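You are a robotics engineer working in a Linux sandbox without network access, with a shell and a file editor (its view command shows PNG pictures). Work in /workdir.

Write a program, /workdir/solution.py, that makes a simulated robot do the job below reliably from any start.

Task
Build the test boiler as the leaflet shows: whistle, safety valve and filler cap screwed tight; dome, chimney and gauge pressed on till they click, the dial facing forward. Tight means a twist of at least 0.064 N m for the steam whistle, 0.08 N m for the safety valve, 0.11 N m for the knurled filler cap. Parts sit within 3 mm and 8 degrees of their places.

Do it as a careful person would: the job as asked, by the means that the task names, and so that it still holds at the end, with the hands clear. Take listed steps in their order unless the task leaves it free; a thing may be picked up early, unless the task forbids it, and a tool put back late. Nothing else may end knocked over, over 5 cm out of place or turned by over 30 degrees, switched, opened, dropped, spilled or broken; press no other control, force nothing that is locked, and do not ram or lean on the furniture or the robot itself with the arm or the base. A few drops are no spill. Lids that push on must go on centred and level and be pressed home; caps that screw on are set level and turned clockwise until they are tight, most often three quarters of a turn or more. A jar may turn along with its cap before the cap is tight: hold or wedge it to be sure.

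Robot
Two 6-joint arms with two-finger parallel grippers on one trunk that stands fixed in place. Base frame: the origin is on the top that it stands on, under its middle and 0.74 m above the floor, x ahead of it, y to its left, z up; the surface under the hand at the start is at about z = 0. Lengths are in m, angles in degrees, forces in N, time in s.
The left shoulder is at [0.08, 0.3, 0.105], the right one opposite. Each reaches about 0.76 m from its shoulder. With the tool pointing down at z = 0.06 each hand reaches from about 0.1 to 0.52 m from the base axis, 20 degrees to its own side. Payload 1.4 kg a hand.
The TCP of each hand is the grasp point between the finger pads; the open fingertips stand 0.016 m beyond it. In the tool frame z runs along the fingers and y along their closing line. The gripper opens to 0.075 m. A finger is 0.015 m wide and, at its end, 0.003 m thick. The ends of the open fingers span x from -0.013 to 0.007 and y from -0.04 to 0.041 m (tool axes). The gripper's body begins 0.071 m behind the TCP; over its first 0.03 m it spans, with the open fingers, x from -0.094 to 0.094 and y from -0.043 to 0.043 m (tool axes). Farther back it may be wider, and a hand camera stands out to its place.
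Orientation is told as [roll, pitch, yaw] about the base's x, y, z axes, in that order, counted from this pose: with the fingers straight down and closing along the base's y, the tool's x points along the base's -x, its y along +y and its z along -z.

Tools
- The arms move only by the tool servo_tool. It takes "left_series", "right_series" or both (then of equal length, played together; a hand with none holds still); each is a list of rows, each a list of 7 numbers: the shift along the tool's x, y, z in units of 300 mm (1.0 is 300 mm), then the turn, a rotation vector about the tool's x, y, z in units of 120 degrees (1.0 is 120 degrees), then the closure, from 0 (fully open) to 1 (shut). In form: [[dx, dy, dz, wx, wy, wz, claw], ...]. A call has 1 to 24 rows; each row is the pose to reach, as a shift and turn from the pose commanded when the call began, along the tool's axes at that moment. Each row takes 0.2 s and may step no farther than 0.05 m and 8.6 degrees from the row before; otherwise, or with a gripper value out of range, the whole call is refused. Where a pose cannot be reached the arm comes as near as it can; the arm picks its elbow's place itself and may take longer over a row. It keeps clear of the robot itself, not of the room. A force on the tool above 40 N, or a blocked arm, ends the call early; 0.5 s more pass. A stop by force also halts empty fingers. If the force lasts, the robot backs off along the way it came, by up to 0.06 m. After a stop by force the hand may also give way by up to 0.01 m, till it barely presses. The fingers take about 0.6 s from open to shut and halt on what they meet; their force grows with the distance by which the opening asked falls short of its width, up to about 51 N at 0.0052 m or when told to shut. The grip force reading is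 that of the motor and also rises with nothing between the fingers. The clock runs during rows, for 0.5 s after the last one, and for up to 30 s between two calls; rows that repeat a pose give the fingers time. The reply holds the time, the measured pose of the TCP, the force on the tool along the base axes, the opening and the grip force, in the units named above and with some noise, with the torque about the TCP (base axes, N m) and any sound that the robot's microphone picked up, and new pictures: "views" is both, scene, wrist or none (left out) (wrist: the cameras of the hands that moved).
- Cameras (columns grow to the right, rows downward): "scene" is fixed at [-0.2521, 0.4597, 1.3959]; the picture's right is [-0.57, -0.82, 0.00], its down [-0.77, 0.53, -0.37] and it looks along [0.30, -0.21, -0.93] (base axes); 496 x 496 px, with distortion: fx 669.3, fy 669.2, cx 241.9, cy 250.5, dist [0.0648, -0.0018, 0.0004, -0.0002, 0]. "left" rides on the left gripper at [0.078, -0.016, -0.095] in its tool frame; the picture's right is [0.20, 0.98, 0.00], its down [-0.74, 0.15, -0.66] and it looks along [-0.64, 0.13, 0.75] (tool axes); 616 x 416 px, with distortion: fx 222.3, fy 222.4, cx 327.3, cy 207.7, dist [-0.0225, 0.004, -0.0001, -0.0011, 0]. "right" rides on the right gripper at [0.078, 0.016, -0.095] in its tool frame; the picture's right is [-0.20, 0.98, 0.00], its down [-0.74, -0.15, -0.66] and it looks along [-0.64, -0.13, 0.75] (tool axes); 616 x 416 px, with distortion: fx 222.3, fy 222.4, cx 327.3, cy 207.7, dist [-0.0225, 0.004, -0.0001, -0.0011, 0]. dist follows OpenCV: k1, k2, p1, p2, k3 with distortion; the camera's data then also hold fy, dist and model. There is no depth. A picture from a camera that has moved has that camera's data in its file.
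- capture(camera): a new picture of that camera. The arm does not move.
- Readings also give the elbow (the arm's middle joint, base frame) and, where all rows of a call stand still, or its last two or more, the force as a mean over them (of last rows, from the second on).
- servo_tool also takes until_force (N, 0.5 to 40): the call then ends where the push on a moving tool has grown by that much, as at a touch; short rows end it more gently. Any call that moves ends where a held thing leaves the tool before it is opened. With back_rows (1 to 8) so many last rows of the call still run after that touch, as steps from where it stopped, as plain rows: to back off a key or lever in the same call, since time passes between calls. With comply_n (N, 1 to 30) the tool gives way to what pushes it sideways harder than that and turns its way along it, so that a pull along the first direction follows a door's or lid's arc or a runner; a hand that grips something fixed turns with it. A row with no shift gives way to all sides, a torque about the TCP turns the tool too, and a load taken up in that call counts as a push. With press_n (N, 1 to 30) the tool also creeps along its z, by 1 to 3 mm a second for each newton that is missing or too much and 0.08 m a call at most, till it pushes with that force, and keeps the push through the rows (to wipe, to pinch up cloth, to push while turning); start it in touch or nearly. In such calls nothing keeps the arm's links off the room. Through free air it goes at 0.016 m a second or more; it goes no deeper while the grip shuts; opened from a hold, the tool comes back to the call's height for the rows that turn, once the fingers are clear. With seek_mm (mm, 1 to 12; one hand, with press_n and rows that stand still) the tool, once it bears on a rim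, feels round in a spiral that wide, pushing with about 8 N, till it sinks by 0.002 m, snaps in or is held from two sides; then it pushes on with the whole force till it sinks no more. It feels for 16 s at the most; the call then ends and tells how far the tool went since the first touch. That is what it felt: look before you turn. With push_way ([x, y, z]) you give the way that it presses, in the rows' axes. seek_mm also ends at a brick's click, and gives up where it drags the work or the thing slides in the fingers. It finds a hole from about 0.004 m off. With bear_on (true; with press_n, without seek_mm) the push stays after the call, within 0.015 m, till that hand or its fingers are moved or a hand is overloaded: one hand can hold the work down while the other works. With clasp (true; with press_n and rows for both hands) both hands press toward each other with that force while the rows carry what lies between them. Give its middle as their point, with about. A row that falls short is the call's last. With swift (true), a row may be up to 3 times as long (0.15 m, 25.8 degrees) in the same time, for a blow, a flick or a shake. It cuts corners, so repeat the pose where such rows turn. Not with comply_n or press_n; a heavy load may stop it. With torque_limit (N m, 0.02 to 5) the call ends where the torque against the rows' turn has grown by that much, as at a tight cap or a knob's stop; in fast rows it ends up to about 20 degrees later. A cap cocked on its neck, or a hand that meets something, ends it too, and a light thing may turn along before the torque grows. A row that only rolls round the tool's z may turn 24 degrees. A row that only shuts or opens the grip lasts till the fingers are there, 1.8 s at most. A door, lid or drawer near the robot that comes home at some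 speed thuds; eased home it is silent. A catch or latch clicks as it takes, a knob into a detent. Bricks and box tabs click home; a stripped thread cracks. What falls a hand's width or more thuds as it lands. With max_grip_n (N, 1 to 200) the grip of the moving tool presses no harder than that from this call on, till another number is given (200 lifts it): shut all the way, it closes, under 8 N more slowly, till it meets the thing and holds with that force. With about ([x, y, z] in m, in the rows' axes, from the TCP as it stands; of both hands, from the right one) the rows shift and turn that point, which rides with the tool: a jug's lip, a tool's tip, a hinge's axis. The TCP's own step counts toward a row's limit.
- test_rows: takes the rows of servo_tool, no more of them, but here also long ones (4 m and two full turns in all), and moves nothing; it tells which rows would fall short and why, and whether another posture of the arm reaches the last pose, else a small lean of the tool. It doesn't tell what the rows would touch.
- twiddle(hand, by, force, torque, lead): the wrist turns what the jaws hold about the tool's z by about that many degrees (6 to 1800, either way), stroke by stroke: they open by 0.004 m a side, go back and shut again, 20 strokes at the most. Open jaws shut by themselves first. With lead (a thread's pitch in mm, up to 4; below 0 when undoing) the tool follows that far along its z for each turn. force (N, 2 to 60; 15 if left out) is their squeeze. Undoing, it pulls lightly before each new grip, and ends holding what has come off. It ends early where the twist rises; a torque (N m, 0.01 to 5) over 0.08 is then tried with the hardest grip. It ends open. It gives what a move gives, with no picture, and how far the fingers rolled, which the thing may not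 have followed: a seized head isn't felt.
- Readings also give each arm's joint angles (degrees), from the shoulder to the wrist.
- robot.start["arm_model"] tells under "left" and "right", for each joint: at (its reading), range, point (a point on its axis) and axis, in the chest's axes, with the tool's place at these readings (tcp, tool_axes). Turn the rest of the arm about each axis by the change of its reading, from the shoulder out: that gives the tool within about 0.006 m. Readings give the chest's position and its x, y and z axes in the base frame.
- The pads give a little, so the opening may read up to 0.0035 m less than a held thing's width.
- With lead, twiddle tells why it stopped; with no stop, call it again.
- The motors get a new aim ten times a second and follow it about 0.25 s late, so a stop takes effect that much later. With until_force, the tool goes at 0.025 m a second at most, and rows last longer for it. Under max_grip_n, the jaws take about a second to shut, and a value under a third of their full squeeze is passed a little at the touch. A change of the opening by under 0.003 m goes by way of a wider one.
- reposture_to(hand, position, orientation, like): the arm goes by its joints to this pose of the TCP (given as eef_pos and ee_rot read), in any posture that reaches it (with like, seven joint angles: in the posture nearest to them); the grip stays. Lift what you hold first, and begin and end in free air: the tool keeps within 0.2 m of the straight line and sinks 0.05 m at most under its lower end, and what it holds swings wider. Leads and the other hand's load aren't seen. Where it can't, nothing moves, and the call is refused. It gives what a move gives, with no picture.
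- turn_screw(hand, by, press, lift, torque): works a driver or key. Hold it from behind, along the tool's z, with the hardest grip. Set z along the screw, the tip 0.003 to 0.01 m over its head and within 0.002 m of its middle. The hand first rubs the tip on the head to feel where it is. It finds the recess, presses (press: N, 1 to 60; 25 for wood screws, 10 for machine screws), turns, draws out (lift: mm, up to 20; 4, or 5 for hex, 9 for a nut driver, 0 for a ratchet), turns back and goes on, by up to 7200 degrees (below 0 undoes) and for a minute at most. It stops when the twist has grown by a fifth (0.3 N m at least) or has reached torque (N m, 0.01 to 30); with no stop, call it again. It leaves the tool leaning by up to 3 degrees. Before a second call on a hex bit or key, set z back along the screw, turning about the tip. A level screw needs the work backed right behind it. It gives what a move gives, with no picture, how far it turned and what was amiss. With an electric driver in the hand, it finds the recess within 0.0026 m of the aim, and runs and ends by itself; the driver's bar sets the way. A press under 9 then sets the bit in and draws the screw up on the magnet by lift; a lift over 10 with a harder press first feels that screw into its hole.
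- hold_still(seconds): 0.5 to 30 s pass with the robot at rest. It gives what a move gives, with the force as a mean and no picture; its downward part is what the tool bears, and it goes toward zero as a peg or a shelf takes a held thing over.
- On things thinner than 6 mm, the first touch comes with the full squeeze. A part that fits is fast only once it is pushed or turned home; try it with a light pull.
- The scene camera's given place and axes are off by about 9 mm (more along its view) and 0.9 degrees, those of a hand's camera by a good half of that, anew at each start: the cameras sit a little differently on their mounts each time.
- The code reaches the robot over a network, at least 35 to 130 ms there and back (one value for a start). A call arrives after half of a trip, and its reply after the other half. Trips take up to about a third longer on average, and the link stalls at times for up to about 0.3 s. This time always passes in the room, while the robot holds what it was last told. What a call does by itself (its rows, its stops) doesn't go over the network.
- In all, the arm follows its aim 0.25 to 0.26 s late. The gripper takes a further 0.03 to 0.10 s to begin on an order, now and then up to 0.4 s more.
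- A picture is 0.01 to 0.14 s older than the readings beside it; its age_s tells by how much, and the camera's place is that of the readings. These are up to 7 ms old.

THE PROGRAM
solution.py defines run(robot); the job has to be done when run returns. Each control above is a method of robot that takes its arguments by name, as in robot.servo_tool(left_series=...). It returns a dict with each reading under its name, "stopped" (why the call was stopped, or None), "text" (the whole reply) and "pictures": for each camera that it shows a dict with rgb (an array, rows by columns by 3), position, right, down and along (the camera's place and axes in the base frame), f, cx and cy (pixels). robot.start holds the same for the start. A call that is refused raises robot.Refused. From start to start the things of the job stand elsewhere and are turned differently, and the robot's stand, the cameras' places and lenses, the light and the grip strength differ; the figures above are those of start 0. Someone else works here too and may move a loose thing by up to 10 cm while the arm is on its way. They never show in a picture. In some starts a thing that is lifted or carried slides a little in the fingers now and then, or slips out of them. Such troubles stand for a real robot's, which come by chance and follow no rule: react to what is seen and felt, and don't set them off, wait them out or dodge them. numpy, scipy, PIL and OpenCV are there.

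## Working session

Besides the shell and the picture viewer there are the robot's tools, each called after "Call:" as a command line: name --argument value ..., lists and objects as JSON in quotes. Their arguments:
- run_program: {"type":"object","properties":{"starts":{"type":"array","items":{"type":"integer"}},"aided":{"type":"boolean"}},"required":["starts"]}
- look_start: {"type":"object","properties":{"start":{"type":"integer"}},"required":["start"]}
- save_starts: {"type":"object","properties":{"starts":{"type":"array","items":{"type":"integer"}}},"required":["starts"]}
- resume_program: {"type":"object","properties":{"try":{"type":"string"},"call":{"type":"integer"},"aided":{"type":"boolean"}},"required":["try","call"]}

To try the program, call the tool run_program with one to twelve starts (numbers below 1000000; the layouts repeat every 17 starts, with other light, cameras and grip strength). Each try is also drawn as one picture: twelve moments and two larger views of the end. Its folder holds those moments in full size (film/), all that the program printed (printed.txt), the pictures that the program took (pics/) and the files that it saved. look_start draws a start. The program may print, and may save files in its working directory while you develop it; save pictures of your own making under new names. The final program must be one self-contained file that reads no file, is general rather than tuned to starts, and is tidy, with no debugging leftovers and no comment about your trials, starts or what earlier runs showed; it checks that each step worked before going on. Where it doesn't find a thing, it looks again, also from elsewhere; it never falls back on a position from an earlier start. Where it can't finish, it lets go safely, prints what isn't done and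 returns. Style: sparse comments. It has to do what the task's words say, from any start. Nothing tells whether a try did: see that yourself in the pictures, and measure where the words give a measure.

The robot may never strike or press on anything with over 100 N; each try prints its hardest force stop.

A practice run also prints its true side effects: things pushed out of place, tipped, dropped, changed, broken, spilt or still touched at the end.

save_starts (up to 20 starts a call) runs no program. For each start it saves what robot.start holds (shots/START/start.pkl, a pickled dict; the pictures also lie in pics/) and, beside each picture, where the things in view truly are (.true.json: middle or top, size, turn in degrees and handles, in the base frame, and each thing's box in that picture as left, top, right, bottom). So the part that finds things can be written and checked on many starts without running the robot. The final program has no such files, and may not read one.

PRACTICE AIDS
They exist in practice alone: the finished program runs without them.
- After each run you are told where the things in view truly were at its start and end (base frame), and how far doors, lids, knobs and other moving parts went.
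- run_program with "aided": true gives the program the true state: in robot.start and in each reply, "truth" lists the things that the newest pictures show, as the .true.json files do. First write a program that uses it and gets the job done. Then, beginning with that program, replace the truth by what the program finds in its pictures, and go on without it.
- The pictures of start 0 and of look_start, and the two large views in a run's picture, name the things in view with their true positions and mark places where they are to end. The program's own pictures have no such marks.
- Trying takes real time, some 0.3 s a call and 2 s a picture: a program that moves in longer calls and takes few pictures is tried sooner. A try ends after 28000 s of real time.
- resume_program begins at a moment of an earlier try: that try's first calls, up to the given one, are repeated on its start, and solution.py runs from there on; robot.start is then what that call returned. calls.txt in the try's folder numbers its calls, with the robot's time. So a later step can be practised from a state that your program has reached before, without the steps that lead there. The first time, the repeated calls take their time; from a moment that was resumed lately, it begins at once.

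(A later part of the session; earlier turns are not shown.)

Call:
run_program --starts '[195,199,102,103,106,109,112,114,117]' --aided true

```text
start 195: the program ran to its end; ended at 154 s after 76 calls; force stops 0; side effects: none; picture: runs/042_start195/film.png
truly, at the start (base frame, m): ceramic burner middle [0.133, 0.445, 0.012], turned -90.0 degrees; copper boiler barrel middle [0.207, 0.495, 0.042], turned -90.0 degrees; steam whistle middle [0.138, -0.046, 0.024], turned -91.0 degrees; safety valve middle [0.137, -0.112, 0.02], turned -91.0 degrees; knurled filler cap middle [0.136, -0.178, 0.014], turned -91.0 degrees; brass steam dome middle [0.214, -0.046, 0.018], turned -91.0 degrees; black chimney middle [0.213, -0.112, 0.04], turned -91.0 degrees; pressure gauge middle [0.212, -0.178, 0.027], turned -91.0 degrees; boiler leaflet middle [0.45, 0.193, 0.133], turned -104.0 degrees; boiler firebox middle [0.185, 0.195, 0.03], turned -90.0 degrees; shallow cream tray middle [0.175, 0.495, 0.007], turned -90.0 degrees; shallow white tray middle [0.175, -0.112, 0.007], turned -91.0 degrees; yellow duster middle [0.562, 0.524, 0.019], its own corners [[0.654, 0.587, 0.015], [0.647, 0.48, 0.003], [0.454, 0.465, 0.005], [0.603, 0.625, 0.015]], 30% lying open; blue sock middle [0.4, 0.669, 0.003], its own corners (two of the hem, then the upper outer ends) [[0.219, 0.713, 0.006], [0.394, 0.585, 0.002], [0.594, 0.684, 0.003], [0.557, 0.75, 0.006]], the middle of its top edge [0.372, 0.681, 0.002], 100% lying open
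truly, at the end (base frame, m): ceramic burner middle [0.185, 0.205, 0.02], turned 90.0 degrees; copper boiler barrel middle [0.207, 0.495, 0.042], turned -90.0 degrees; steam whistle middle [0.138, -0.046, 0.024], turned -91.0 degrees; safety valve middle [0.137, -0.112, 0.02], turned -91.0 degrees; knurled filler cap middle [0.136, -0.178, 0.014], turned -91.0 degrees; brass steam dome middle [0.214, -0.046, 0.018], turned -91.0 degrees; black chimney middle [0.213, -0.112, 0.04], turned -91.0 degrees; pressure gauge middle [0.212, -0.178, 0.027], turned -91.0 degrees; boiler leaflet middle [0.45, 0.193, 0.133], turned -104.0 degrees; boiler firebox middle [0.185, 0.195, 0.03], turned -90.0 degrees; shallow white tray middle [0.175, -0.112, 0.007], turned -91.0 degrees; shallow cream tray middle [0.175, 0.495, 0.007], turned -90.0 degrees
NOW [136 449  13] yaw 90 tilt 0 TRUE [133 445  12] yaw -90.0 tilt 0 z [0.004, 0.02]
BUILT

start 199: the program ran to its end; ended at 148 s after 73 calls; force stops 0; side effects: none; picture: runs/042_start199/film.png
truly, at the start (base frame, m): ceramic burner middle [0.133, 0.045, 0.012], turned -90.0 degrees; copper boiler barrel middle [0.207, 0.095, 0.042], turned -90.0 degrees; steam whistle middle [0.153, -0.448, 0.024], turned -102.0 degrees; safety valve middle [0.139, -0.513, 0.02], turned -102.0 degrees; knurled filler cap middle [0.125, -0.577, 0.014], turned -102.0 degrees; brass steam dome middle [0.227, -0.464, 0.018], turned -102.0 degrees; black chimney middle [0.213, -0.528, 0.04], turned -102.0 degrees; pressure gauge middle [0.2, -0.593, 0.027], turned -102.0 degrees; blue sock middle [0.4, 0.269, 0.003], its own corners (two of the hem, then the upper outer ends) [[0.219, 0.313, 0.006], [0.394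, 0.185, 0.002], [0.594, 0.284, 0.003], [0.557, 0.35, 0.006]], the middle of its top edge [0.372, 0.281, 0.002], 100% lying open; blue sock middle [0.4, 0.386, 0.003], its own corners (two of the hem, then the upper outer ends) [[0.219, 0.43, 0.006], [0.394, 0.302, 0.002], [0.594, 0.401, 0.003], [0.557, 0.467, 0.006]], the middle of its top edge [0.372, 0.398, 0.002], 100% lying open; shallow white tray middle [0.176, -0.52, 0.007], turned -102.0 degrees; yellow duster middle [0.562, 0.124, 0.019], its own corners [[0.654, 0.187, 0.015], [0.647, 0.08, 0.003], [0.454, 0.065, 0.005], [0.603, 0.225, 0.015]], 30% lying open; shallow cream tray middle [0.175, 0.095, 0.007], turned -90.0 degrees; boiler firebox middle [0.185, -0.205, 0.03], turned -90.0 degrees
truly, at the end (base frame, m): ceramic burner middle [0.185, -0.195, 0.02], turned -90.0 degrees; copper boiler barrel middle [0.207, 0.095, 0.042], turned -90.0 degrees; brass steam dome middle [0.227, -0.464, 0.018], turned -102.0 degrees; black chimney middle [0.213, -0.528, 0.04], turned -102.0 degrees; pressure gauge middle [0.2, -0.593, 0.027], turned -102.0 degrees; boiler leaflet middle [0.429, -0.244, 0.133], turned -90.0 degrees; blue sock middle [0.4, 0.269, 0.003], its own corners (two of the hem, then the upper outer ends) [[0.219, 0.313, 0.006], [0.394, 0.185, 0.002], [0.594, 0.284, 0.003], [0.557, 0.35, 0.006]], the middle of its top edge [0.372, 0.281, 0.002], 100% lying open; boiler firebox middle [0.185, -0.205, 0.03], turned -90.0 degrees; blue sock middle [0.4, 0.386, 0.003], its own corners (two of the hem, then the upper outer ends) [[0.219, 0.43, 0.006], [0.394, 0.302, 0.002], [0.594, 0.401, 0.003], [0.557, 0.467, 0.006]], the middle of its top edge [0.372, 0.398, 0.002], 100% lying open; shallow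 cream tray middle [0.175, 0.095, 0.007], turned -90.0 degrees; shallow white tray middle [0.176, -0.52, 0.007], turned -102.0 degrees
NOW [129  48  13] yaw 90 tilt 0 TRUE [133  45  12] yaw -90.0 tilt 0 z [0.004, 0.02]
BUILT

start 102: the program ran to its end; ended at 356 s after 145 calls; force stops 0; side effects: none; picture: runs/042_start102/film.png
truly, at the start (base frame, m): ceramic burner middle [0.133, 0.445, 0.012], turned -90.0 degrees; copper boiler barrel middle [0.207, 0.495, 0.042], turned -90.0 degrees; steam whistle middle [0.141, -0.021, 0.024], turned -95.0 degrees; safety valve middle [0.136, -0.087, 0.02], turned -95.0 degrees; knurled filler cap middle [0.131, -0.153, 0.014], turned -95.0 degrees; brass steam dome middle [0.217, -0.027, 0.018], turned -95.0 degrees; black chimney middle [0.211, -0.093, 0.04], turned -95.0 degrees; pressure gauge middle [0.206, -0.159, 0.027], turned -95.0 degrees; boiler leaflet middle [0.427, 0.205, 0.133], turned -90.0 degrees; boiler firebox middle [0.185, 0.195, 0.03], turned -90.0 degrees; shallow cream tray middle [0.175, 0.495, 0.007], turned -90.0 degrees; shallow white tray middle [0.174, -0.09, 0.007], turned -95.0 degrees; yellow duster middle [0.562, 0.524, 0.019], its own corners [[0.654, 0.587, 0.015], [0.647, 0.48, 0.003], [0.454, 0.465, 0.005], [0.603, 0.625, 0.015]], 30% lying open; blue sock middle [0.4, 0.669, 0.003], its own corners (two of the hem, then the upper outer ends) [[0.219, 0.713, 0.006], [0.394, 0.585, 0.002], [0.594, 0.684, 0.003], [0.557, 0.75, 0.006]], the middle of its top edge [0.372, 0.681, 0.002], 100% lying open
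truly, at the end (base frame, m): ceramic burner middle [0.185, 0.205, 0.02], turned 90.0 degrees; copper boiler barrel middle [0.207, 0.495, 0.042], turned -90.0 degrees; steam whistle middle [0.141, -0.021, 0.024], turned -95.0 degrees; safety valve middle [0.136, -0.087, 0.02], turned -95.0 degrees; knurled filler cap middle [0.131, -0.153, 0.014], turned -95.0 degrees; brass steam dome middle [0.217, -0.027, 0.018], turned -95.0 degrees; black chimney middle [0.211, -0.093, 0.04], turned -95.0 degrees; pressure gauge middle [0.206, -0.159, 0.027], turned -95.0 degrees; boiler leaflet middle [0.427, 0.205, 0.133], turned -90.0 degrees; boiler firebox middle [0.185, 0.195, 0.03], turned -90.0 degrees; shallow cream tray middle [0.175, 0.495, 0.007], turned -90.0 degrees; shallow white tray middle [0.174, -0.09, 0.007], turned -95.0 degrees
n66 t143 l g47.1 F[0 2 2] FOUND burner [103 446  15] yaw 118 tilt 21 TRUE [115 440  17] yaw -63.0 tilt 23 z [0.004, 0.03]
NOW [103 446  15] yaw 118 tilt 21 TRUE [115 440  17] yaw -63.0 tilt 23 z [0.004, 0.03]
RIGHT w54 lean 3>25 roll 0 at [120. 503.]
NOW [121 501  11] yaw 80 tilt 0 TRUE [133 494  12] yaw -101.0 tilt 0 z [0.004, 0.02]
BUILT

start 103: the program ran to its end; ended at 895 s after 217 calls; force stops 0; side effects: none; picture: runs/042_start103/film.png
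truly, at the start (base frame, m): ceramic burner middle [0.133, 0.445, 0.012], turned -90.0 degrees; copper boiler barrel middle [0.207, 0.495, 0.042], turned -90.0 degrees; steam whistle middle [0.137, -0.039, 0.024], turned -90.0 degrees; safety valve middle [0.137, -0.105, 0.02], turned -90.0 degrees; knurled filler cap middle [0.137, -0.171, 0.014], turned -90.0 degrees; brass steam dome middle [0.213, -0.039, 0.018], turned -90.0 degrees; black chimney middle [0.213, -0.105, 0.04], turned -90.0 degrees; pressure gauge middle [0.213, -0.171, 0.027], turned -90.0 degrees; boiler leaflet middle [0.452, 0.172, 0.133], turned -80.0 degrees; boiler firebox middle [0.185, 0.195, 0.03], turned -90.0 degrees; shallow cream tray middle [0.175, 0.495, 0.007], turned -90.0 degrees; shallow white tray middle [0.175, -0.105, 0.007], turned -90.0 degrees; yellow duster middle [0.562, 0.524, 0.019], its own corners [[0.654, 0.587, 0.015], [0.647, 0.48, 0.003], [0.454, 0.465, 0.005], [0.603, 0.625, 0.015]], 30% lying open; blue sock middle [0.4, 0.669, 0.003], its own corners (two of the hem, then the upper outer ends) [[0.219, 0.713, 0.006], [0.394, 0.585, 0.002], [0.594, 0.684, 0.003], [0.557, 0.75, 0.006]], the middle of its top edge [0.372, 0.681, 0.002], 100% lying open
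truly, at the end (base frame, m): ceramic burner middle [0.121, 0.504, 0.019], turned 41.0 degrees; copper boiler barrel middle [0.209, 0.496, 0.042], turned -91.0 degrees; steam whistle middle [0.137, -0.039, 0.024], turned -90.0 degrees; safety valve middle [0.137, -0.105, 0.02], turned -90.0 degrees; knurled filler cap middle [0.137, -0.171, 0.014], turned -90.0 degrees; brass steam dome middle [0.213, -0.039, 0.018], turned -90.0 degrees; black chimney middle [0.213, -0.105, 0.04], turned -90.0 degrees; pressure gauge middle [0.213, -0.171, 0.027], turned -90.0 degrees; boiler leaflet middle [0.452, 0.172, 0.133], turned -80.0 degrees; boiler firebox middle [0.185, 0.195, 0.03], turned -90.0 degrees; shallow white tray middle [0.175, -0.105, 0.007], turned -90.0 degrees; shallow cream tray middle [0.177, 0.496, 0.007], turned -91.0 degrees
n68 t148 l g71.5 F[1 3 1] FOUND burner [152 504  12] yaw -177 tilt 179 TRUE [137 507  12] yaw 3.0 tilt 180 z [0.004, 0.02]
NOW [152 504  12] yaw -177 tilt 179 TRUE [137 507  12] yaw 3.0 tilt 180 z [0.004, 0.02]
RIGHT w30 lean 0>0 roll 180 at [146. 492.]
NOW [149 491  11] yaw 79 tilt 174 TRUE [129 495  12] yaw -98.0 tilt 180 z [0.004, 0.02]
RIGHT w54 lean 34>42 roll -108 at [142. 498.]
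FAILED Hopeless('the burner is not to be found')

start 106: the program ran to its end; ended at 279 s after 91 calls; force stops 0; side effects: none; picture: runs/042_start106/film.png
truly, at the start (base frame, m): ceramic burner middle [0.133, 0.445, 0.012], turned -90.0 degrees; copper boiler barrel middle [0.207, 0.495, 0.042], turned -90.0 degrees; steam whistle middle [0.137, -0.039, 0.024], turned -90.0 degrees; safety valve middle [0.137, -0.105, 0.02], turned -90.0 degrees; knurled filler cap middle [0.137, -0.171, 0.014], turned -90.0 degrees; brass steam dome middle [0.213, -0.039, 0.018], turned -90.0 degrees; black chimney middle [0.213, -0.105, 0.04], turned -90.0 degrees; pressure gauge middle [0.213, -0.171, 0.027], turned -90.0 degrees; boiler leaflet middle [0.414, 0.161, 0.133], turned -99.0 degrees; boiler firebox middle [0.185, 0.195, 0.03], turned -90.0 degrees; shallow cream tray middle [0.175, 0.495, 0.007], turned -90.0 degrees; shallow white tray middle [0.175, -0.105, 0.007], turned -90.0 degrees; yellow duster middle [0.562, 0.524, 0.019], its own corners [[0.654, 0.587, 0.015], [0.647, 0.48, 0.003], [0.454, 0.465, 0.005], [0.603, 0.625, 0.015]], 30% lying open; blue sock middle [0.4, 0.669, 0.003], its own corners (two of the hem, then the upper outer ends) [[0.219, 0.713, 0.006], [0.394, 0.585, 0.002], [0.594, 0.684, 0.003], [0.557, 0.75, 0.006]], the middle of its top edge [0.372, 0.681, 0.002], 100% lying open
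truly, at the end (base frame, m): ceramic burner middle [0.098, 0.412, 0.02], turned -39.0 degrees; copper boiler barrel middle [0.207, 0.495, 0.042], turned -90.0 degrees; steam whistle middle [0.137, -0.039, 0.024], turned -90.0 degrees; safety valve middle [0.137, -0.105, 0.02], turned -90.0 degrees; knurled filler cap middle [0.137, -0.171, 0.014], turned -90.0 degrees; brass steam dome middle [0.213, -0.039, 0.018], turned -90.0 degrees; black chimney middle [0.213, -0.105, 0.04], turned -90.0 degrees; pressure gauge middle [0.213, -0.171, 0.027], turned -90.0 degrees; boiler leaflet middle [0.414, 0.161, 0.133], turned -99.0 degrees; boiler firebox middle [0.185, 0.195, 0.03], turned -90.0 degrees; shallow cream tray middle [0.175, 0.495, 0.007], turned -90.0 degrees; shallow white tray middle [0.175, -0.105, 0.007], turned -90.0 degrees
n74 t171 l g47.3 F[1 2 1] FOUND burner [102 415  16] yaw 140 tilt 166 TRUE [ 98 412  20] yaw -39.0 tilt 162 z [0.003, 0.037]
the burner has fallen where no arm can set it up
the burner has fallen where no arm can set it up
FAILED Hopeless('the burner cannot be taken')

start 109: the program ran to its end; ended at 849 s after 311 calls; force stops 0; side effects: none; picture: runs/042_start109/film.png
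truly, at the start (base frame, m): ceramic burner middle [0.12, 0.044, 0.012], turned -94.0 degrees; copper boiler barrel middle [0.197, 0.089, 0.042], turned -94.0 degrees; steam whistle middle [0.137, -0.439, 0.024], turned -90.0 degrees; safety valve middle [0.137, -0.505, 0.02], turned -90.0 degrees; knurled filler cap middle [0.137, -0.571, 0.014], turned -90.0 degrees; brass steam dome middle [0.213, -0.439, 0.018], turned -90.0 degrees; black chimney middle [0.213, -0.505, 0.04], turned -90.0 degrees; pressure gauge middle [0.213, -0.571, 0.027], turned -90.0 degrees; blue sock middle [0.4, 0.269, 0.003], its own corners (two of the hem, then the upper outer ends) [[0.219, 0.313, 0.006], [0.394, 0.185, 0.002], [0.594, 0.284, 0.003], [0.557, 0.35, 0.006]], the middle of its top edge [0.372, 0.281, 0.002], 100% lying open; blue sock middle [0.4, 0.386, 0.003], its own corners (two of the hem, then the upper outer ends) [[0.219, 0.43, 0.006], [0.394, 0.302, 0.002], [0.594, 0.401, 0.003], [0.557, 0.467, 0.006]], the middle of its top edge [0.372, 0.398, 0.002], 100% lying open; shallow white tray middle [0.175, -0.505, 0.007], turned -90.0 degrees; yellow duster middle [0.562, 0.124, 0.019], its own corners [[0.654, 0.187, 0.015], [0.647, 0.08, 0.003], [0.454, 0.065, 0.005], [0.603, 0.225, 0.015]], 30% lying open; shallow cream tray middle [0.166, 0.091, 0.007], turned -94.0 degrees; boiler firebox middle [0.185, -0.205, 0.03], turned -90.0 degrees
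truly, at the end (base frame, m): ceramic burner middle [0.185, -0.195, 0.02], turned -90.0 degrees; copper boiler barrel middle [0.198, 0.089, 0.042], turned -93.0 degrees; brass steam dome middle [0.213, -0.439, 0.018], turned -90.0 degrees; black chimney middle [0.213, -0.505, 0.04], turned -90.0 degrees; boiler leaflet middle [0.412, -0.232, 0.133], turned -88.0 degrees; boiler firebox middle [0.185, -0.205, 0.03], turned -90.0 degrees; blue sock middle [0.399, 0.27, 0.003], its own corners (two of the hem, then the upper outer ends) [[0.219, 0.313, 0.005], [0.393, 0.189, 0.001], [0.594, 0.283, 0.002], [0.557, 0.349, 0.006]], the middle of its top edge [0.372, 0.281, 0.001], 100% lying open; blue sock middle [0.4, 0.386, 0.003], its own corners (two of the hem, then the upper outer ends) [[0.219, 0.43, 0.006], [0.394, 0.302, 0.002], [0.594, 0.401, 0.003], [0.557, 0.467, 0.006]], the middle of its top edge [0.372, 0.398, 0.002], 100% lying open; shallow white tray middle [0.175, -0.505, 0.007], turned -90.0 degrees; shallow cream tray middle [0.167, 0.091, 0.007], turned -93.0 degrees
n91 t204 r g47.4 F[ 0  0 -2] FOUND burner [115 120  10] yaw -152 tilt 0 TRUE [121 119  12] yaw 28.0 tilt 0 z [0.004, 0.02]
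n127 t320 l g47.4 F[ 1 -2  1] FOUND burner [108  16   9] yaw 2 tilt 175 TRUE [114  16  12] yaw -179.0 tilt 180 z [0.004, 0.02]
NOW [108  16   9] yaw 2 tilt 175 TRUE [114  16  12] yaw -179.0 tilt 180 z [0.004, 0.02]
RIGHT w54 lean 4>0 roll 180 at [114.  45.]
the right arm was stopped: a pose is out of reach
NOW [108  16  11] yaw 1 tilt 177 TRUE [113  16  12] yaw -179.0 tilt 180 z [0.004, 0.02]
RIGHT w54 lean 32>42 roll -108 at [286.  89.]
NOW [282  84  14] yaw -68 tilt 96 TRUE [287  83  15] yaw -68.0 tilt 90 z [0.0, 0.03]
RIGHT w54 lean 11>5 roll 90 at [127.  94.]
NOW [118  96  18] yaw -99 tilt 90 TRUE [124  95  19] yaw -100.0 tilt 90 z [0.004, 0.034]
RIGHT w54 lean 35>37 roll 18 at [322.  87.]
NOW [318  84   8] yaw 120 tilt 0 TRUE [327  84   8] yaw -59.0 tilt 0 z [0.0, 0.016]
BUILT

start 112: the program ran to its end; ended at 611 s after 227 calls; force stops 0; side effects: none; picture: runs/042_start112/film.png
truly, at the start (base frame, m): ceramic burner middle [0.133, 0.045, 0.012], turned -90.0 degrees; copper boiler barrel middle [0.207, 0.095, 0.042], turned -90.0 degrees; steam whistle middle [0.145, -0.462, 0.024], turned -96.0 degrees; safety valve middle [0.139, -0.527, 0.02], turned -96.0 degrees; knurled filler cap middle [0.132, -0.593, 0.014], turned -96.0 degrees; brass steam dome middle [0.221, -0.469, 0.018], turned -96.0 degrees; black chimney middle [0.214, -0.535, 0.04], turned -96.0 degrees; pressure gauge middle [0.208, -0.601, 0.027], turned -96.0 degrees; blue sock middle [0.4, 0.269, 0.003], its own corners (two of the hem, then the upper outer ends) [[0.219, 0.313, 0.006], [0.394, 0.185, 0.002], [0.594, 0.284, 0.003], [0.557, 0.35, 0.006]], the middle of its top edge [0.372, 0.281, 0.002], 100% lying open; blue sock middle [0.4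, 0.386, 0.003], its own corners (two of the hem, then the upper outer ends) [[0.219, 0.43, 0.006], [0.394, 0.302, 0.002], [0.594, 0.401, 0.003], [0.557, 0.467, 0.006]], the middle of its top edge [0.372, 0.398, 0.002], 100% lying open; shallow white tray middle [0.176, -0.531, 0.007], turned -96.0 degrees; yellow duster middle [0.562, 0.124, 0.019], its own corners [[0.654, 0.187, 0.015], [0.647, 0.08, 0.003], [0.454, 0.065, 0.005], [0.603, 0.225, 0.015]], 30% lying open; shallow cream tray middle [0.175, 0.095, 0.007], turned -90.0 degrees; boiler firebox middle [0.185, -0.205, 0.03], turned -90.0 degrees
truly, at the end (base frame, m): ceramic burner middle [0.185, -0.195, 0.02], turned -90.0 degrees; copper boiler barrel middle [0.207, 0.094, 0.042], turned -90.0 degrees; steam whistle middle [0.145, -0.462, 0.024], turned -96.0 degrees; safety valve middle [0.139, -0.527, 0.02], turned -96.0 degrees; knurled filler cap middle [0.132, -0.593, 0.014], turned -96.0 degrees; brass steam dome middle [0.221, -0.469, 0.018], turned -96.0 degrees; black chimney middle [0.214, -0.535, 0.04], turned -96.0 degrees; pressure gauge middle [0.208, -0.601, 0.027], turned -96.0 degrees; boiler leaflet middle [0.441, -0.243, 0.133], turned -104.0 degrees; blue sock middle [0.4, 0.269, 0.003], its own corners (two of the hem, then the upper outer ends) [[0.219, 0.313, 0.006], [0.394, 0.185, 0.002], [0.594, 0.284, 0.003], [0.557, 0.35, 0.006]], the middle of its top edge [0.372, 0.281, 0.002], 100% lying open; blue sock middle [0.4, 0.386, 0.003], its own corners (two of the hem, then the upper outer ends) [[0.219, 0.43, 0.006], [0.394, 0.302, 0.002], [0.594, 0.401, 0.003], [0.557, 0.467, 0.006]], the middle of its top edge [0.372, 0.398, 0.002], 100% lying open; boiler firebox middle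 [0.185, -0.205, 0.03], turned -90.0 degrees; shallow cream tray middle [0.175, 0.094, 0.007], turned -90.0 degrees
n66 t148 r g47.4 F[0 3 2] FOUND burner [128  -7  12] yaw -166 tilt 176 TRUE [130  -7  12] yaw 12.0 tilt 180 z [0.004, 0.02]
NOW [128  -7  12] yaw -166 tilt 176 TRUE [130  -7  12] yaw 12.0 tilt 180 z [0.004, 0.02]
RIGHT w54 lean 31>37 roll 108 at [315.  -3.]
NOW [318  -1  15] yaw -39 tilt 90 TRUE [321   0  15] yaw -40.0 tilt 90 z [0.0, 0.03]
RIGHT w54 lean 35>37 roll 18 at [398.  63.]
the burner is not where it was
NOW [379  31  17] yaw 142 tilt 92 TRUE [381  30  15] yaw -38.0 tilt 90 z [0.0, 0.03]
RIGHT w54 lean 37>37 roll 18 at [358.  60.]
NOW [360  64   8] yaw 138 tilt 0 TRUE [365  60   8] yaw -43.0 tilt 0 z [0.0, 0.016]
BUILT

start 114: the program ran to its end; ended at 135 s after 71 calls; force stops 0; side effects: none; picture: runs/042_start114/film.png
truly, at the start (base frame, m): ceramic burner middle [0.133, 0.045, 0.012], turned -90.0 degrees; copper boiler barrel middle [0.207, 0.095, 0.042], turned -90.0 degrees; steam whistle middle [0.153, -0.448, 0.024], turned -102.0 degrees; safety valve middle [0.139, -0.513, 0.02], turned -102.0 degrees; knurled filler cap middle [0.125, -0.577, 0.014], turned -102.0 degrees; brass steam dome middle [0.227, -0.464, 0.018], turned -102.0 degrees; black chimney middle [0.213, -0.528, 0.04], turned -102.0 degrees; pressure gauge middle [0.2, -0.593, 0.027], turned -102.0 degrees; blue sock middle [0.4, 0.269, 0.003], its own corners (two of the hem, then the upper outer ends) [[0.219, 0.313, 0.006], [0.394, 0.185, 0.002], [0.594, 0.284, 0.003], [0.557, 0.35, 0.006]], the middle of its top edge [0.372, 0.281, 0.002], 100% lying open; blue sock middle [0.4, 0.386, 0.003], its own corners (two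 of the hem, then the upper outer ends) [[0.219, 0.43, 0.006], [0.394, 0.302, 0.002], [0.594, 0.401, 0.003], [0.557, 0.467, 0.006]], the middle of its top edge [0.372, 0.398, 0.002], 100% lying open; shallow white tray middle [0.176, -0.52, 0.007], turned -102.0 degrees; yellow duster middle [0.562, 0.124, 0.019], its own corners [[0.654, 0.187, 0.015], [0.647, 0.08, 0.003], [0.454, 0.065, 0.005], [0.603, 0.225, 0.015]], 30% lying open; shallow cream tray middle [0.175, 0.095, 0.007], turned -90.0 degrees; boiler firebox middle [0.185, -0.205, 0.03], turned -90.0 degrees
truly, at the end (base frame, m): ceramic burner middle [0.185, -0.195, 0.02], turned -90.0 degrees; copper boiler barrel middle [0.207, 0.095, 0.042], turned -90.0 degrees; brass steam dome middle [0.227, -0.464, 0.018], turned -102.0 degrees; black chimney middle [0.213, -0.528, 0.04], turned -102.0 degrees; boiler leaflet middle [0.429, -0.244, 0.133], turned -90.0 degrees; blue sock middle [0.4, 0.269, 0.003], its own corners (two of the hem, then the upper outer ends) [[0.219, 0.313, 0.006], [0.394, 0.185, 0.002], [0.594, 0.284, 0.003], [0.557, 0.35, 0.006]], the middle of its top edge [0.372, 0.281, 0.002], 100% lying open; boiler firebox middle [0.185, -0.205, 0.03], turned -90.0 degrees; blue sock middle [0.4, 0.386, 0.003], its own corners (two of the hem, then the upper outer ends) [[0.219, 0.43, 0.006], [0.394, 0.302, 0.002], [0.594, 0.401, 0.003], [0.557, 0.467, 0.006]], the middle of its top edge [0.372, 0.398, 0.002], 100% lying open; shallow cream tray middle [0.175, 0.095, 0.007], turned -90.0 degrees; shallow white tray middle [0.176, -0.52, 0.007], turned -102.0 degrees
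NOW [127  47  13] yaw 91 tilt 0 TRUE [133  45  12] yaw -90.0 tilt 0 z [0.004, 0.02]
BUILT

start 117: the program ran to its end; ended at 602 s after 242 calls; force stops 0; side effects: none; picture: runs/042_start117/film.png
truly, at the start (base frame, m): ceramic burner middle [0.133, 0.045, 0.012], turned -90.0 degrees; copper boiler barrel middle [0.207, 0.095, 0.042], turned -90.0 degrees; steam whistle middle [0.153, -0.448, 0.024], turned -102.0 degrees; safety valve middle [0.14, -0.513, 0.02], turned -102.0 degrees; knurled filler cap middle [0.126, -0.578, 0.014], turned -102.0 degrees; brass steam dome middle [0.228, -0.464, 0.018], turned -102.0 degrees; black chimney middle [0.214, -0.528, 0.04], turned -102.0 degrees; pressure gauge middle [0.201, -0.593, 0.027], turned -102.0 degrees; blue sock middle [0.4, 0.269, 0.003], its own corners (two of the hem, then the upper outer ends) [[0.219, 0.313, 0.006], [0.394, 0.185, 0.002], [0.594, 0.284, 0.003], [0.557, 0.35, 0.006]], the middle of its top edge [0.372, 0.281, 0.002], 100% lying open; blue sock middle [0.4, 0.386, 0.003], its own corners (two of the hem, then the upper outer ends) [[0.219, 0.43, 0.006], [0.394, 0.302, 0.002], [0.594, 0.401, 0.003], [0.557, 0.467, 0.006]], the middle of its top edge [0.372, 0.398, 0.002], 100% lying open; shallow white tray middle [0.177, -0.521, 0.007], turned -102.0 degrees; yellow duster middle [0.562, 0.124, 0.019], its own corners [[0.654, 0.187, 0.015], [0.647, 0.08, 0.003], [0.454, 0.065, 0.005], [0.603, 0.225, 0.015]], 30% lying open; shallow cream tray middle [0.175, 0.095, 0.007], turned -90.0 degrees; boiler firebox middle [0.185, -0.205, 0.03], turned -90.0 degrees
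truly, at the end (base frame, m): ceramic burner middle [0.185, -0.195, 0.02], turned -90.0 degrees; copper boiler barrel middle [0.207, 0.093, 0.042], turned -90.0 degrees; steam whistle middle [0.153, -0.448, 0.024], turned -102.0 degrees; brass steam dome middle [0.228, -0.464, 0.018], turned -102.0 degrees; black chimney middle [0.214, -0.528, 0.04], turned -102.0 degrees; pressure gauge middle [0.201, -0.593, 0.027], turned -102.0 degrees; boiler leaflet middle [0.43, -0.214, 0.133], turned -95.0 degrees; blue sock middle [0.4, 0.269, 0.003], its own corners (two of the hem, then the upper outer ends) [[0.219, 0.313, 0.006], [0.394, 0.185, 0.002], [0.594, 0.284, 0.003], [0.557, 0.35, 0.006]], the middle of its top edge [0.372, 0.281, 0.002], 100% lying open; boiler firebox middle [0.185, -0.205, 0.03], turned -90.0 degrees; blue sock middle [0.4, 0.386, 0.003], its own corners (two of the hem, then the upper outer ends) [[0.219, 0.43, 0.006], [0.394, 0.302, 0.002], [0.594, 0.401, 0.003], [0.557, 0.467, 0.006]], the middle of its top edge [0.372, 0.398, 0.002], 100% lying open; shallow cream tray middle [0.175, 0.095, 0.007], turned -90.0 degrees; shallow white tray middle [0.177, -0.521, 0.007], turned -102.0 degrees
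n67 t140 r g46.8 F[0 3 2] FOUND burner [122 -11  14] yaw -173 tilt 176 TRUE [132 -13  12] yaw 6.0 tilt 180 z [0.004, 0.02]
NOW [122 -11  14] yaw -173 tilt 176 TRUE [132 -13  12] yaw 6.0 tilt 180 z [0.004, 0.02]
RIGHT w30 lean 3>0 roll 180 at [124.  49.]
NOW [125  47  11] yaw 79 tilt 178 TRUE [132  45  12] yaw -100.0 tilt 180 z [0.004, 0.02]
RIGHT w54 lean 38>37 roll -102 at [ 327. -588.]
NOW [ 323 -593   16] yaw -61 tilt 93 TRUE [ 327 -593   15] yaw -61.0 tilt 90 z [0.0, 0.03]
RIGHT w54 lean 33>36 roll 24 at [ 318. -595.]
NOW [ 320 -593   10] yaw -37 tilt 0 TRUE [ 323 -595    8] yaw 142.0 tilt 0 z [0.0, 0.016]
BUILT
```

```bash
cd /workdir && grep -v "^lead\|lead burner" runs/042_start103/dbg.txt | tail -42 | cut -c1-150; echo; grep "lead burner" runs/042_start103/dbg.txt | tail -330 | sed -E 's/.*lead burner//' | awk '{for(i=1;i<=NF;i++) if($i=="ev") print $(i+1), $0}' | sort -rn | head -12 | cut -c1-170; ls runs/042_start103 runs/042_start106
```

```text
n140 t370 l g71.8 F[0 2 1] travelled [ 0.2  0.2  0.  -0.1 -0.2  0.3]
n143 t403 l g71.8 F[-1 -4 -2] travelled [ 0.4 -0.6  0.6 -0.8  0.5  0.1]
n147 t437 l g71.8 F[3 1 1] travelled [ 0.1 -0.3  0.5 -0.5 -0.1  1.6]
n150 t440 l g71.8 F[2 0 1] travelled [-0.4  0.2 -0.2  0.3  0.  -0.3]
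n154 t475 l g71.8 F[ 0 -3 -2] travelled [ 0.1 -0.  -0.4  0.3 -0.  -0.6]
n158 t510 l g71.8 F[1 2 0] travelled [0.2 0.4 1.3 0.3 0.2 0.2]
n162 t546 l g71.8 F[ 1  1 -3] travelled [-0.2  0.2  0.6  0.1 -0.3 -0.1]
n165 t552 r g75.4 F[ 1 -4 -3] travelled [ 0.4  1.2 -1.5  0.5 -0.6  0.1]
n168 t584 r g75.4 F[0 3 2] travelled [-0.1 -0.9 -0.8 -0.5 -0.6 -0.2]
n171 t618 r g75.4 F[ 1 -2 -2] travelled [ 0.  -0.7  1.1 -0.3  0.7 -0.3]
n174 t651 r g75.4 F[ 0 -2 -2] travelled [ 0.1 -0.2  0.4  0.3 -0.   0.1]
n178 t687 r g75.4 F[1 1 3] travelled [ 0.2  0.5 -0.4  0.7  0.5  0.2]
n180 t691 l g71.8 F[0 0 2] travelled [-0.1 -0.1 -0.4 -0.7 -0.   0.2]
n183 t694 l g71.8 F[3 1 2] travelled [-0.1 -0.1  0.1  0.1 -0.1 -0.5]
n186 t728 l g71.8 F[-1 -1 -2] travelled [ 0.2 -0.  -0.8  0.5  0.2 -0.3]
n189 t734 r g75.4 F[ 0 -4 -3] travelled [0.  0.5 0.1 0.5 0.5 0.1]
n193 t770 r g75.4 F[1 1 2] travelled [-0.6 -0.2  0.9 -0.2 -0.7 -0.4]
n195 t774 l g71.8 F[ 1 -2  1] travelled [ 0.  -0.4 -0.1  0.1 -0.1  0.1]
n198 t776 l g71.8 F[2 0 2] travelled [-0.2  0.1 -0.4 -0.2  0.  -0.2]
n201 t810 l g71.8 F[-1 -1 -4] travelled [ 0.1 -0.3  0.8 -0.1  0.2 -0.1]
n204 t817 r g75.4 F[ 0 -2  1] travelled [-0.   0.1  1.2 -0.5  0.8  0.1]
n208 t854 r g75.4 F[0 1 2] travelled [-0.8  0.   1.3 -0.4 -1.  -0.8]
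n210 t857 l g71.8 F[2 0 2] travelled [ 0.4 -1.1  0.3 -0.2 -0.2  0. ]
n213 t860 l g71.8 F[2 1 2] travelled [-0.1  0.4 -0.2 -0.5 -0.1 -0. ]
 FAILED Hopeless('the burner is not to be found') Traceback (most recent call last):
  File "solution.py", line 2523, in run
    job.plan=plan; job.build(); print('BUILT')
                   ~~~~~~~~~^^
  File "solution.py", line 2320, in build
    if self.step.carry_out():
       ~~~~~~~~~~~~~~~~~~~^^
  File "solution.py", line 2061, in carry_out
    self.job.recover()
    ~~~~~~~~~~~~~~~~^^
  File "solution.py", line 2288, in recover
    self.locate(thing)
    ~~~~~~~~~~~^^^^^^^
  File "solution.py", line 2218, in locate
    raise Hopeless(f'the {thing.name} is not to be found')
solmod.Hopeless: the burner is not to be found

n217 t895 l g74.7 F[-1  0 -3] travelled [ 0.4  0.5 -0.5  0.2 -0.2 -0. ]

0.24  0.47 L30 [203 267  28] yaw -1 tilt 22 ev 0.24 61/68 c38 66/45 c40 82/18 63/18 old10
0.01  0.52 L60 [208 302  24] yaw -4 tilt 55 ev 0.01 39/146 c48 33/153 c43 46/131 c48 12/106 c28 old10
-0.01  0.45 L90 [143 326  17] yaw -4 tilt 80 ev -0.01 27/266 c48 26/233 c49 21/244 c47 6/338 c32
-0.02  0.41 L150 [193 332  18] yaw -2 tilt 141 ev -0.02 61/143 c20 53/128 c15 53/114 c16 36/157 c15
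-0.02  0.11 L30 [208 311  19] yaw 177 tilt 14 ev -0.02 45/155 c56 38/83 c53 36/96 c32 2/515 c22 7/377 c35
-0.04  0.42 L90 [204 281  29] yaw -5 tilt 89 ev -0.04 44/79 c18 37/49 c18 37/52 c16 39/94 c13
-0.04  0.24 L0 [205 350  15] yaw 161 tilt 12 ev -0.04 40/197 c54 33/223 c45 30/188 c49 2/481 c61 5/459 c57
-0.05  0.34 U [197 369  13] yaw 74 tilt 0 ev -0.05 32/191 c52 20/141 c50 23/154 c57 21/123 c53 old8
-0.05  0.34 U [197 367  14] yaw 74 tilt 0 ev -0.05 32/191 c52 23/152 c56 18/140 c53 23/183 c58 old8
-0.06  0.52 U [142 361  12] yaw 170 tilt 0 ev -0.06 23/235 c54 26/200 c50 27/179 c43 2/279 c31
-0.06  0.41 L0 [189 361  15] yaw -175 tilt 18 ev -0.06 50/205 c55 44/253 c60 50/205 c57 24/250 c48 old17
-0.07  0.49 L30 [200 326  26] yaw 179 tilt 35 ev -0.07 45/223 c20 42/263 c19 27/193 c28 7/622 c32 29/357 c25
runs/042_start103:
burner_dropped0.ck
calls.txt
dbg.txt
film
film.png
log.pkl
pics
printed.txt
seen.pkl
solution.py

runs/042_start106:
burner_dropped0.ck
calls.txt
dbg.txt
film
film.png
log.pkl
pics
printed.txt
seen.pkl
solution.py
```

```bash
cd /workdir && python3 - <<'E'
import cv2,glob,numpy as np
F=sorted(glob.glob('runs/042_start103/pics/*.png'),key=lambda f:int(f.split('/')[-1].split('_')[0]))
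print([f.split('/')[-1] for f in F[-20:]])
ims=[cv2.resize(cv2.imread(f)[:330],None,fx=.62,fy=.62) for f in F[-20:][::2][:9]]
cv2.imwrite('v/a.png',np.vstack([np.hstack(ims[k:k+3]) for k in (0,3,6)]))
E
```

```text
['157_left.png', '161_left.png', '165_left.png', '169_left.png', '174_left.png', '177_left.png', '182_left.png', '187_left.png', '195_right.png', '199_right.png', '203_right.png', '207_right.png', '214_left.png', '217_left.png', '224_right.png', '231_left.png', '234_left.png', '241_right.png', '248_left.png', '251_left.png']
```

View /workdir/v/a.png

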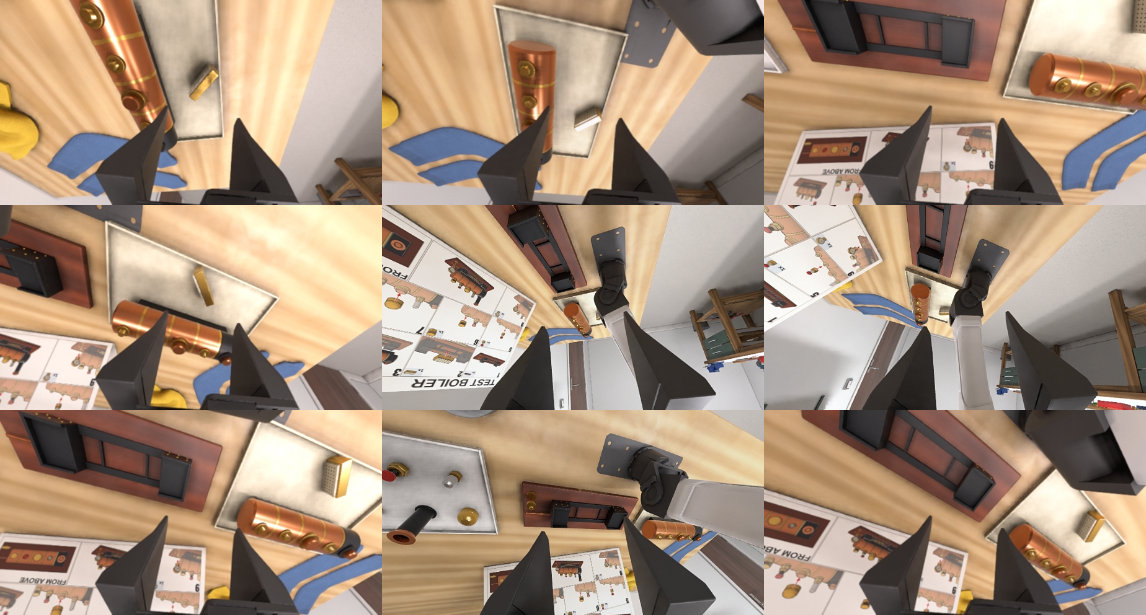

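```bash
cd /workdir && n=$(grep -n "^n134\|^n135\|^n136\|^n137" runs/042_start103/dbg.txt | head -1 | cut -d: -f1); sed -n "$((n-14)),$((n))p" runs/042_start103/dbg.txt | cut -c1-170; tail -n +$n runs/042_start103/dbg.txt | grep -E "lead burner .*\[ ?1[0-4][0-9] (4[89]|5[012])[0-9]" | sed -E 's/.*lead burner//' | head -24 | cut -c1-150; echo; tail -n +$n runs/042_start103/dbg.txt | grep -n "lead burner" | head -12 | cut -c1-150
```

```text
 lead burner 0.31 L30 [136 466  19] yaw -8 tilt 29 ev -1.00 15/416 c72
 lead burner 0.30 L150 [138 489  19] yaw 51 tilt 150 ev -1.00 8/349 c45
 lead burner 0.30 L150 [147 487  14] yaw -99 tilt 173 ev 0.25 30/359 c47 28/355 c49 44/365 c48 22/294 c49 32/271 c38 old1
 lead burner 0.30 U [137 481  13] yaw 169 tilt 0 ev -1.00 16/399 c67
 lead burner 0.30 L0 [137 481  13] yaw 169 tilt 0 ev -1.00 17/400 c72
n104 t257 l g48.3 F[0 3 1] PLAN burner [ -0.    -6.5   -2.26 -23.51 -23.51 -87.75] 0 relay
n108 t290 l g72.6 F[1 0 1] travelled [-0.3 -0.4 -0.   0.3 -0.2 -0.4]
n109 t290 l g72.6 F[1 0 1] sight [0.53 n408 s1.5 g0.01] [17.52 -0.13 25.5   0.57  3.   -1.13] err[21.7 -5.  -0.4] tilt180
n111 t294 l g72.6 F[0 1 2] sight [0.46 n411 s2.2 g0.03] [ 9.13 -3.   13.94  0.62  0.53 -0.72] err[20.7 -5.  -0.3] tilt180
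n113 t295 l g72.6 F[0 0 1] sight [0.40 n403 s2.7 g0.02] [-0.42 -0.57  1.61  0.41 -0.54 -0.05] err[20.8 -4.9 -0.2] tilt180
n115 t301 l g72.6 F[ 0  0 -1] sight [0.46 n405 s2.2 g0.01] [ 0.53 -0.37  0.4   0.29 -0.57 -0.03] err[21.6 -5.7 -0.1] tilt180
n117 t304 l g53.7 F[ 0 -1  1] held [0.54 n405 s1.8] [ 0.78 -0.09  0.13  0.   -1.12 -0.17] err[21.6 -6.7  0.1] tilt180 swell 0.014
n119 t307 l g53.7 F[ 0  0 -1] lifted [0.61 n404 s1.2 g0.03] [ 0.78 -0.09  0.13  0.   -1.12 -0.17] err[21.8 -5.9  0.2] tilt179
n123 t316 l g53.7 F[ 0 -3  0] travelled [-0.4  0.3  0.1  0.6  0.   0.3]
n134 t334 l g71.8 F[ 1  0 -1] travelled [ 0.7 -0.8  0.   0.2  0.5 -0.1]
 0.71 L90 [143 498  19] yaw 39 tilt 96 ev -0.21 39/348 c44 11/300 c10 10/426 c46
 0.71 L90 [141 499  20] yaw -139 tilt 92 ev -0.13 42/200 c45 41/252 c9 25/339 c42 old2
 0.62 L60 [135 507  20] yaw -139 tilt 44 ev -0.11 39/317 c59 19/591 c39 26/432 c60 old2
 0.62 L60 [147 494  19] yaw 39 tilt 63 ev -0.00 35/332 c57 11/431 c40 16/567 c56
 0.50 L120 [143 498  18] yaw 39 tilt 96 ev -0.25 35/348 c44 11/301 c10 10/428 c46
 0.50 L120 [144 494  22] yaw -139 tilt 109 ev -0.04 28/255 c43 24/328 c7 27/337 c43
 0.46 L90 [127 504  20] yaw -139 tilt 90 ev -1.00 56/300 c11
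 0.46 L90 [127 504  20] yaw 40 tilt 90 ev -1.00 13/306 c11
 0.45 L60 [141 487  21] yaw 39 tilt 61 ev -0.23 30/410 c55 6/549 c40 12/584 c54
 0.45 L60 [142 494  25] yaw -139 tilt 91 ev -0.03 34/206 c42 39/309 c7 23/345 c40
 0.44 L30 [141 509  21] yaw -139 tilt 40 ev -0.24 35/349 c60 16/567 c44 23/480 c60 old1
 0.44 L30 [139 512  19] yaw 41 tilt 30 ev -1.00 9/420 c47
 0.43 L60 [144 515  18] yaw -141 tilt 45 ev -0.19 37/312 c59 18/538 c43 23/427 c59 old1
 0.40 L150 [144 499  17] yaw 38 tilt 128 ev -0.41 34/315 c28 26/345 c8 5/266 c29
 0.40 L150 [143 498  19] yaw -135 tilt 149 ev -1.00 19/350 c44
 0.21 U [142 524  13] yaw -153 tilt 0 ev -1.00 8/383 c67
 0.71 L90 [143 498  19] yaw 39 tilt 96 ev -0.24 39/348 c44 11/301 c10 11/425 c47 18/322 c30
 0.71 L90 [141 499  20] yaw -139 tilt 92 ev -0.09 42/200 c45 44/298 c9 25/339 c41 26/257 c7
 0.62 L60 [136 509  19] yaw -139 tilt 44 ev -0.60 39/317 c59 19/592 c40 28/422 c60 1/324 c20 old2
 0.62 L60 [148 494  19] yaw 39 tilt 63 ev -0.11 35/331 c57 9/549 c40 16/568 c56 16/411 c46
 0.59 L60 [144 485  24] yaw -139 tilt 52 ev -0.63 33/360 c19 9/598 c48 7/498 c24 11/344 c19
 0.59 L60 [144 480  22] yaw 35 tilt 60 ev -1.00 16/427 c56
 0.50 L120 [143 498  19] yaw 39 tilt 96 ev -0.26 35/348 c44 12/302 c10 11/425 c47 20/322 c30
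 0.50 L120 [144 494  22] yaw -139 tilt 109 ev -0.21 28/255 c43 24/328 c7 26/336 c43 22/273 c10

3: lead burner 0.71 L90 [143 498  19] yaw 39 tilt 96 ev -0.21 39/348 c44 11/300 c10 10/426 c46
4: lead burner 0.71 L90 [141 499  20] yaw -139 tilt 92 ev -0.13 42/200 c45 41/252 c9 25/339 c42 old2
5: lead burner 0.62 L60 [135 507  20] yaw -139 tilt 44 ev -0.11 39/317 c59 19/591 c39 26/432 c60 old2
6: lead burner 0.62 L60 [147 494  19] yaw 39 tilt 63 ev -0.00 35/332 c57 11/431 c40 16/567 c56
7: lead burner 0.51 L120 [288 599  21] yaw -30 tilt 118 ev -0.26 36/326 c21 1/38 c33 1/81 c10
8: lead burner 0.51 L120 [292 597  22] yaw 151 tilt 119 ev -1.00 37/357 c15
9: lead burner 0.50 L120 [143 498  18] yaw 39 tilt 96 ev -0.25 35/348 c44 11/301 c10 10/428 c46
10: lead burner 0.50 L120 [144 494  22] yaw -139 tilt 109 ev -0.04 28/255 c43 24/328 c7 27/337 c43
11: lead burner 0.49 L120 [239 646  22] yaw -70 tilt 120 ev -1.00 16/537 c16
12: lead burner 0.49 L120 [239 646  22] yaw 109 tilt 119 ev -1.00 15/376 c14
13: lead burner 0.46 L90 [153 506  18] yaw 37 tilt 96 ev -0.35 30/329 c40 8/236 c11 10/413 c43
14: lead burner 0.46 L90 [155 512  19] yaw -139 tilt 83 ev -0.07 34/231 c37 25/357 c12 15/310 c34
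```

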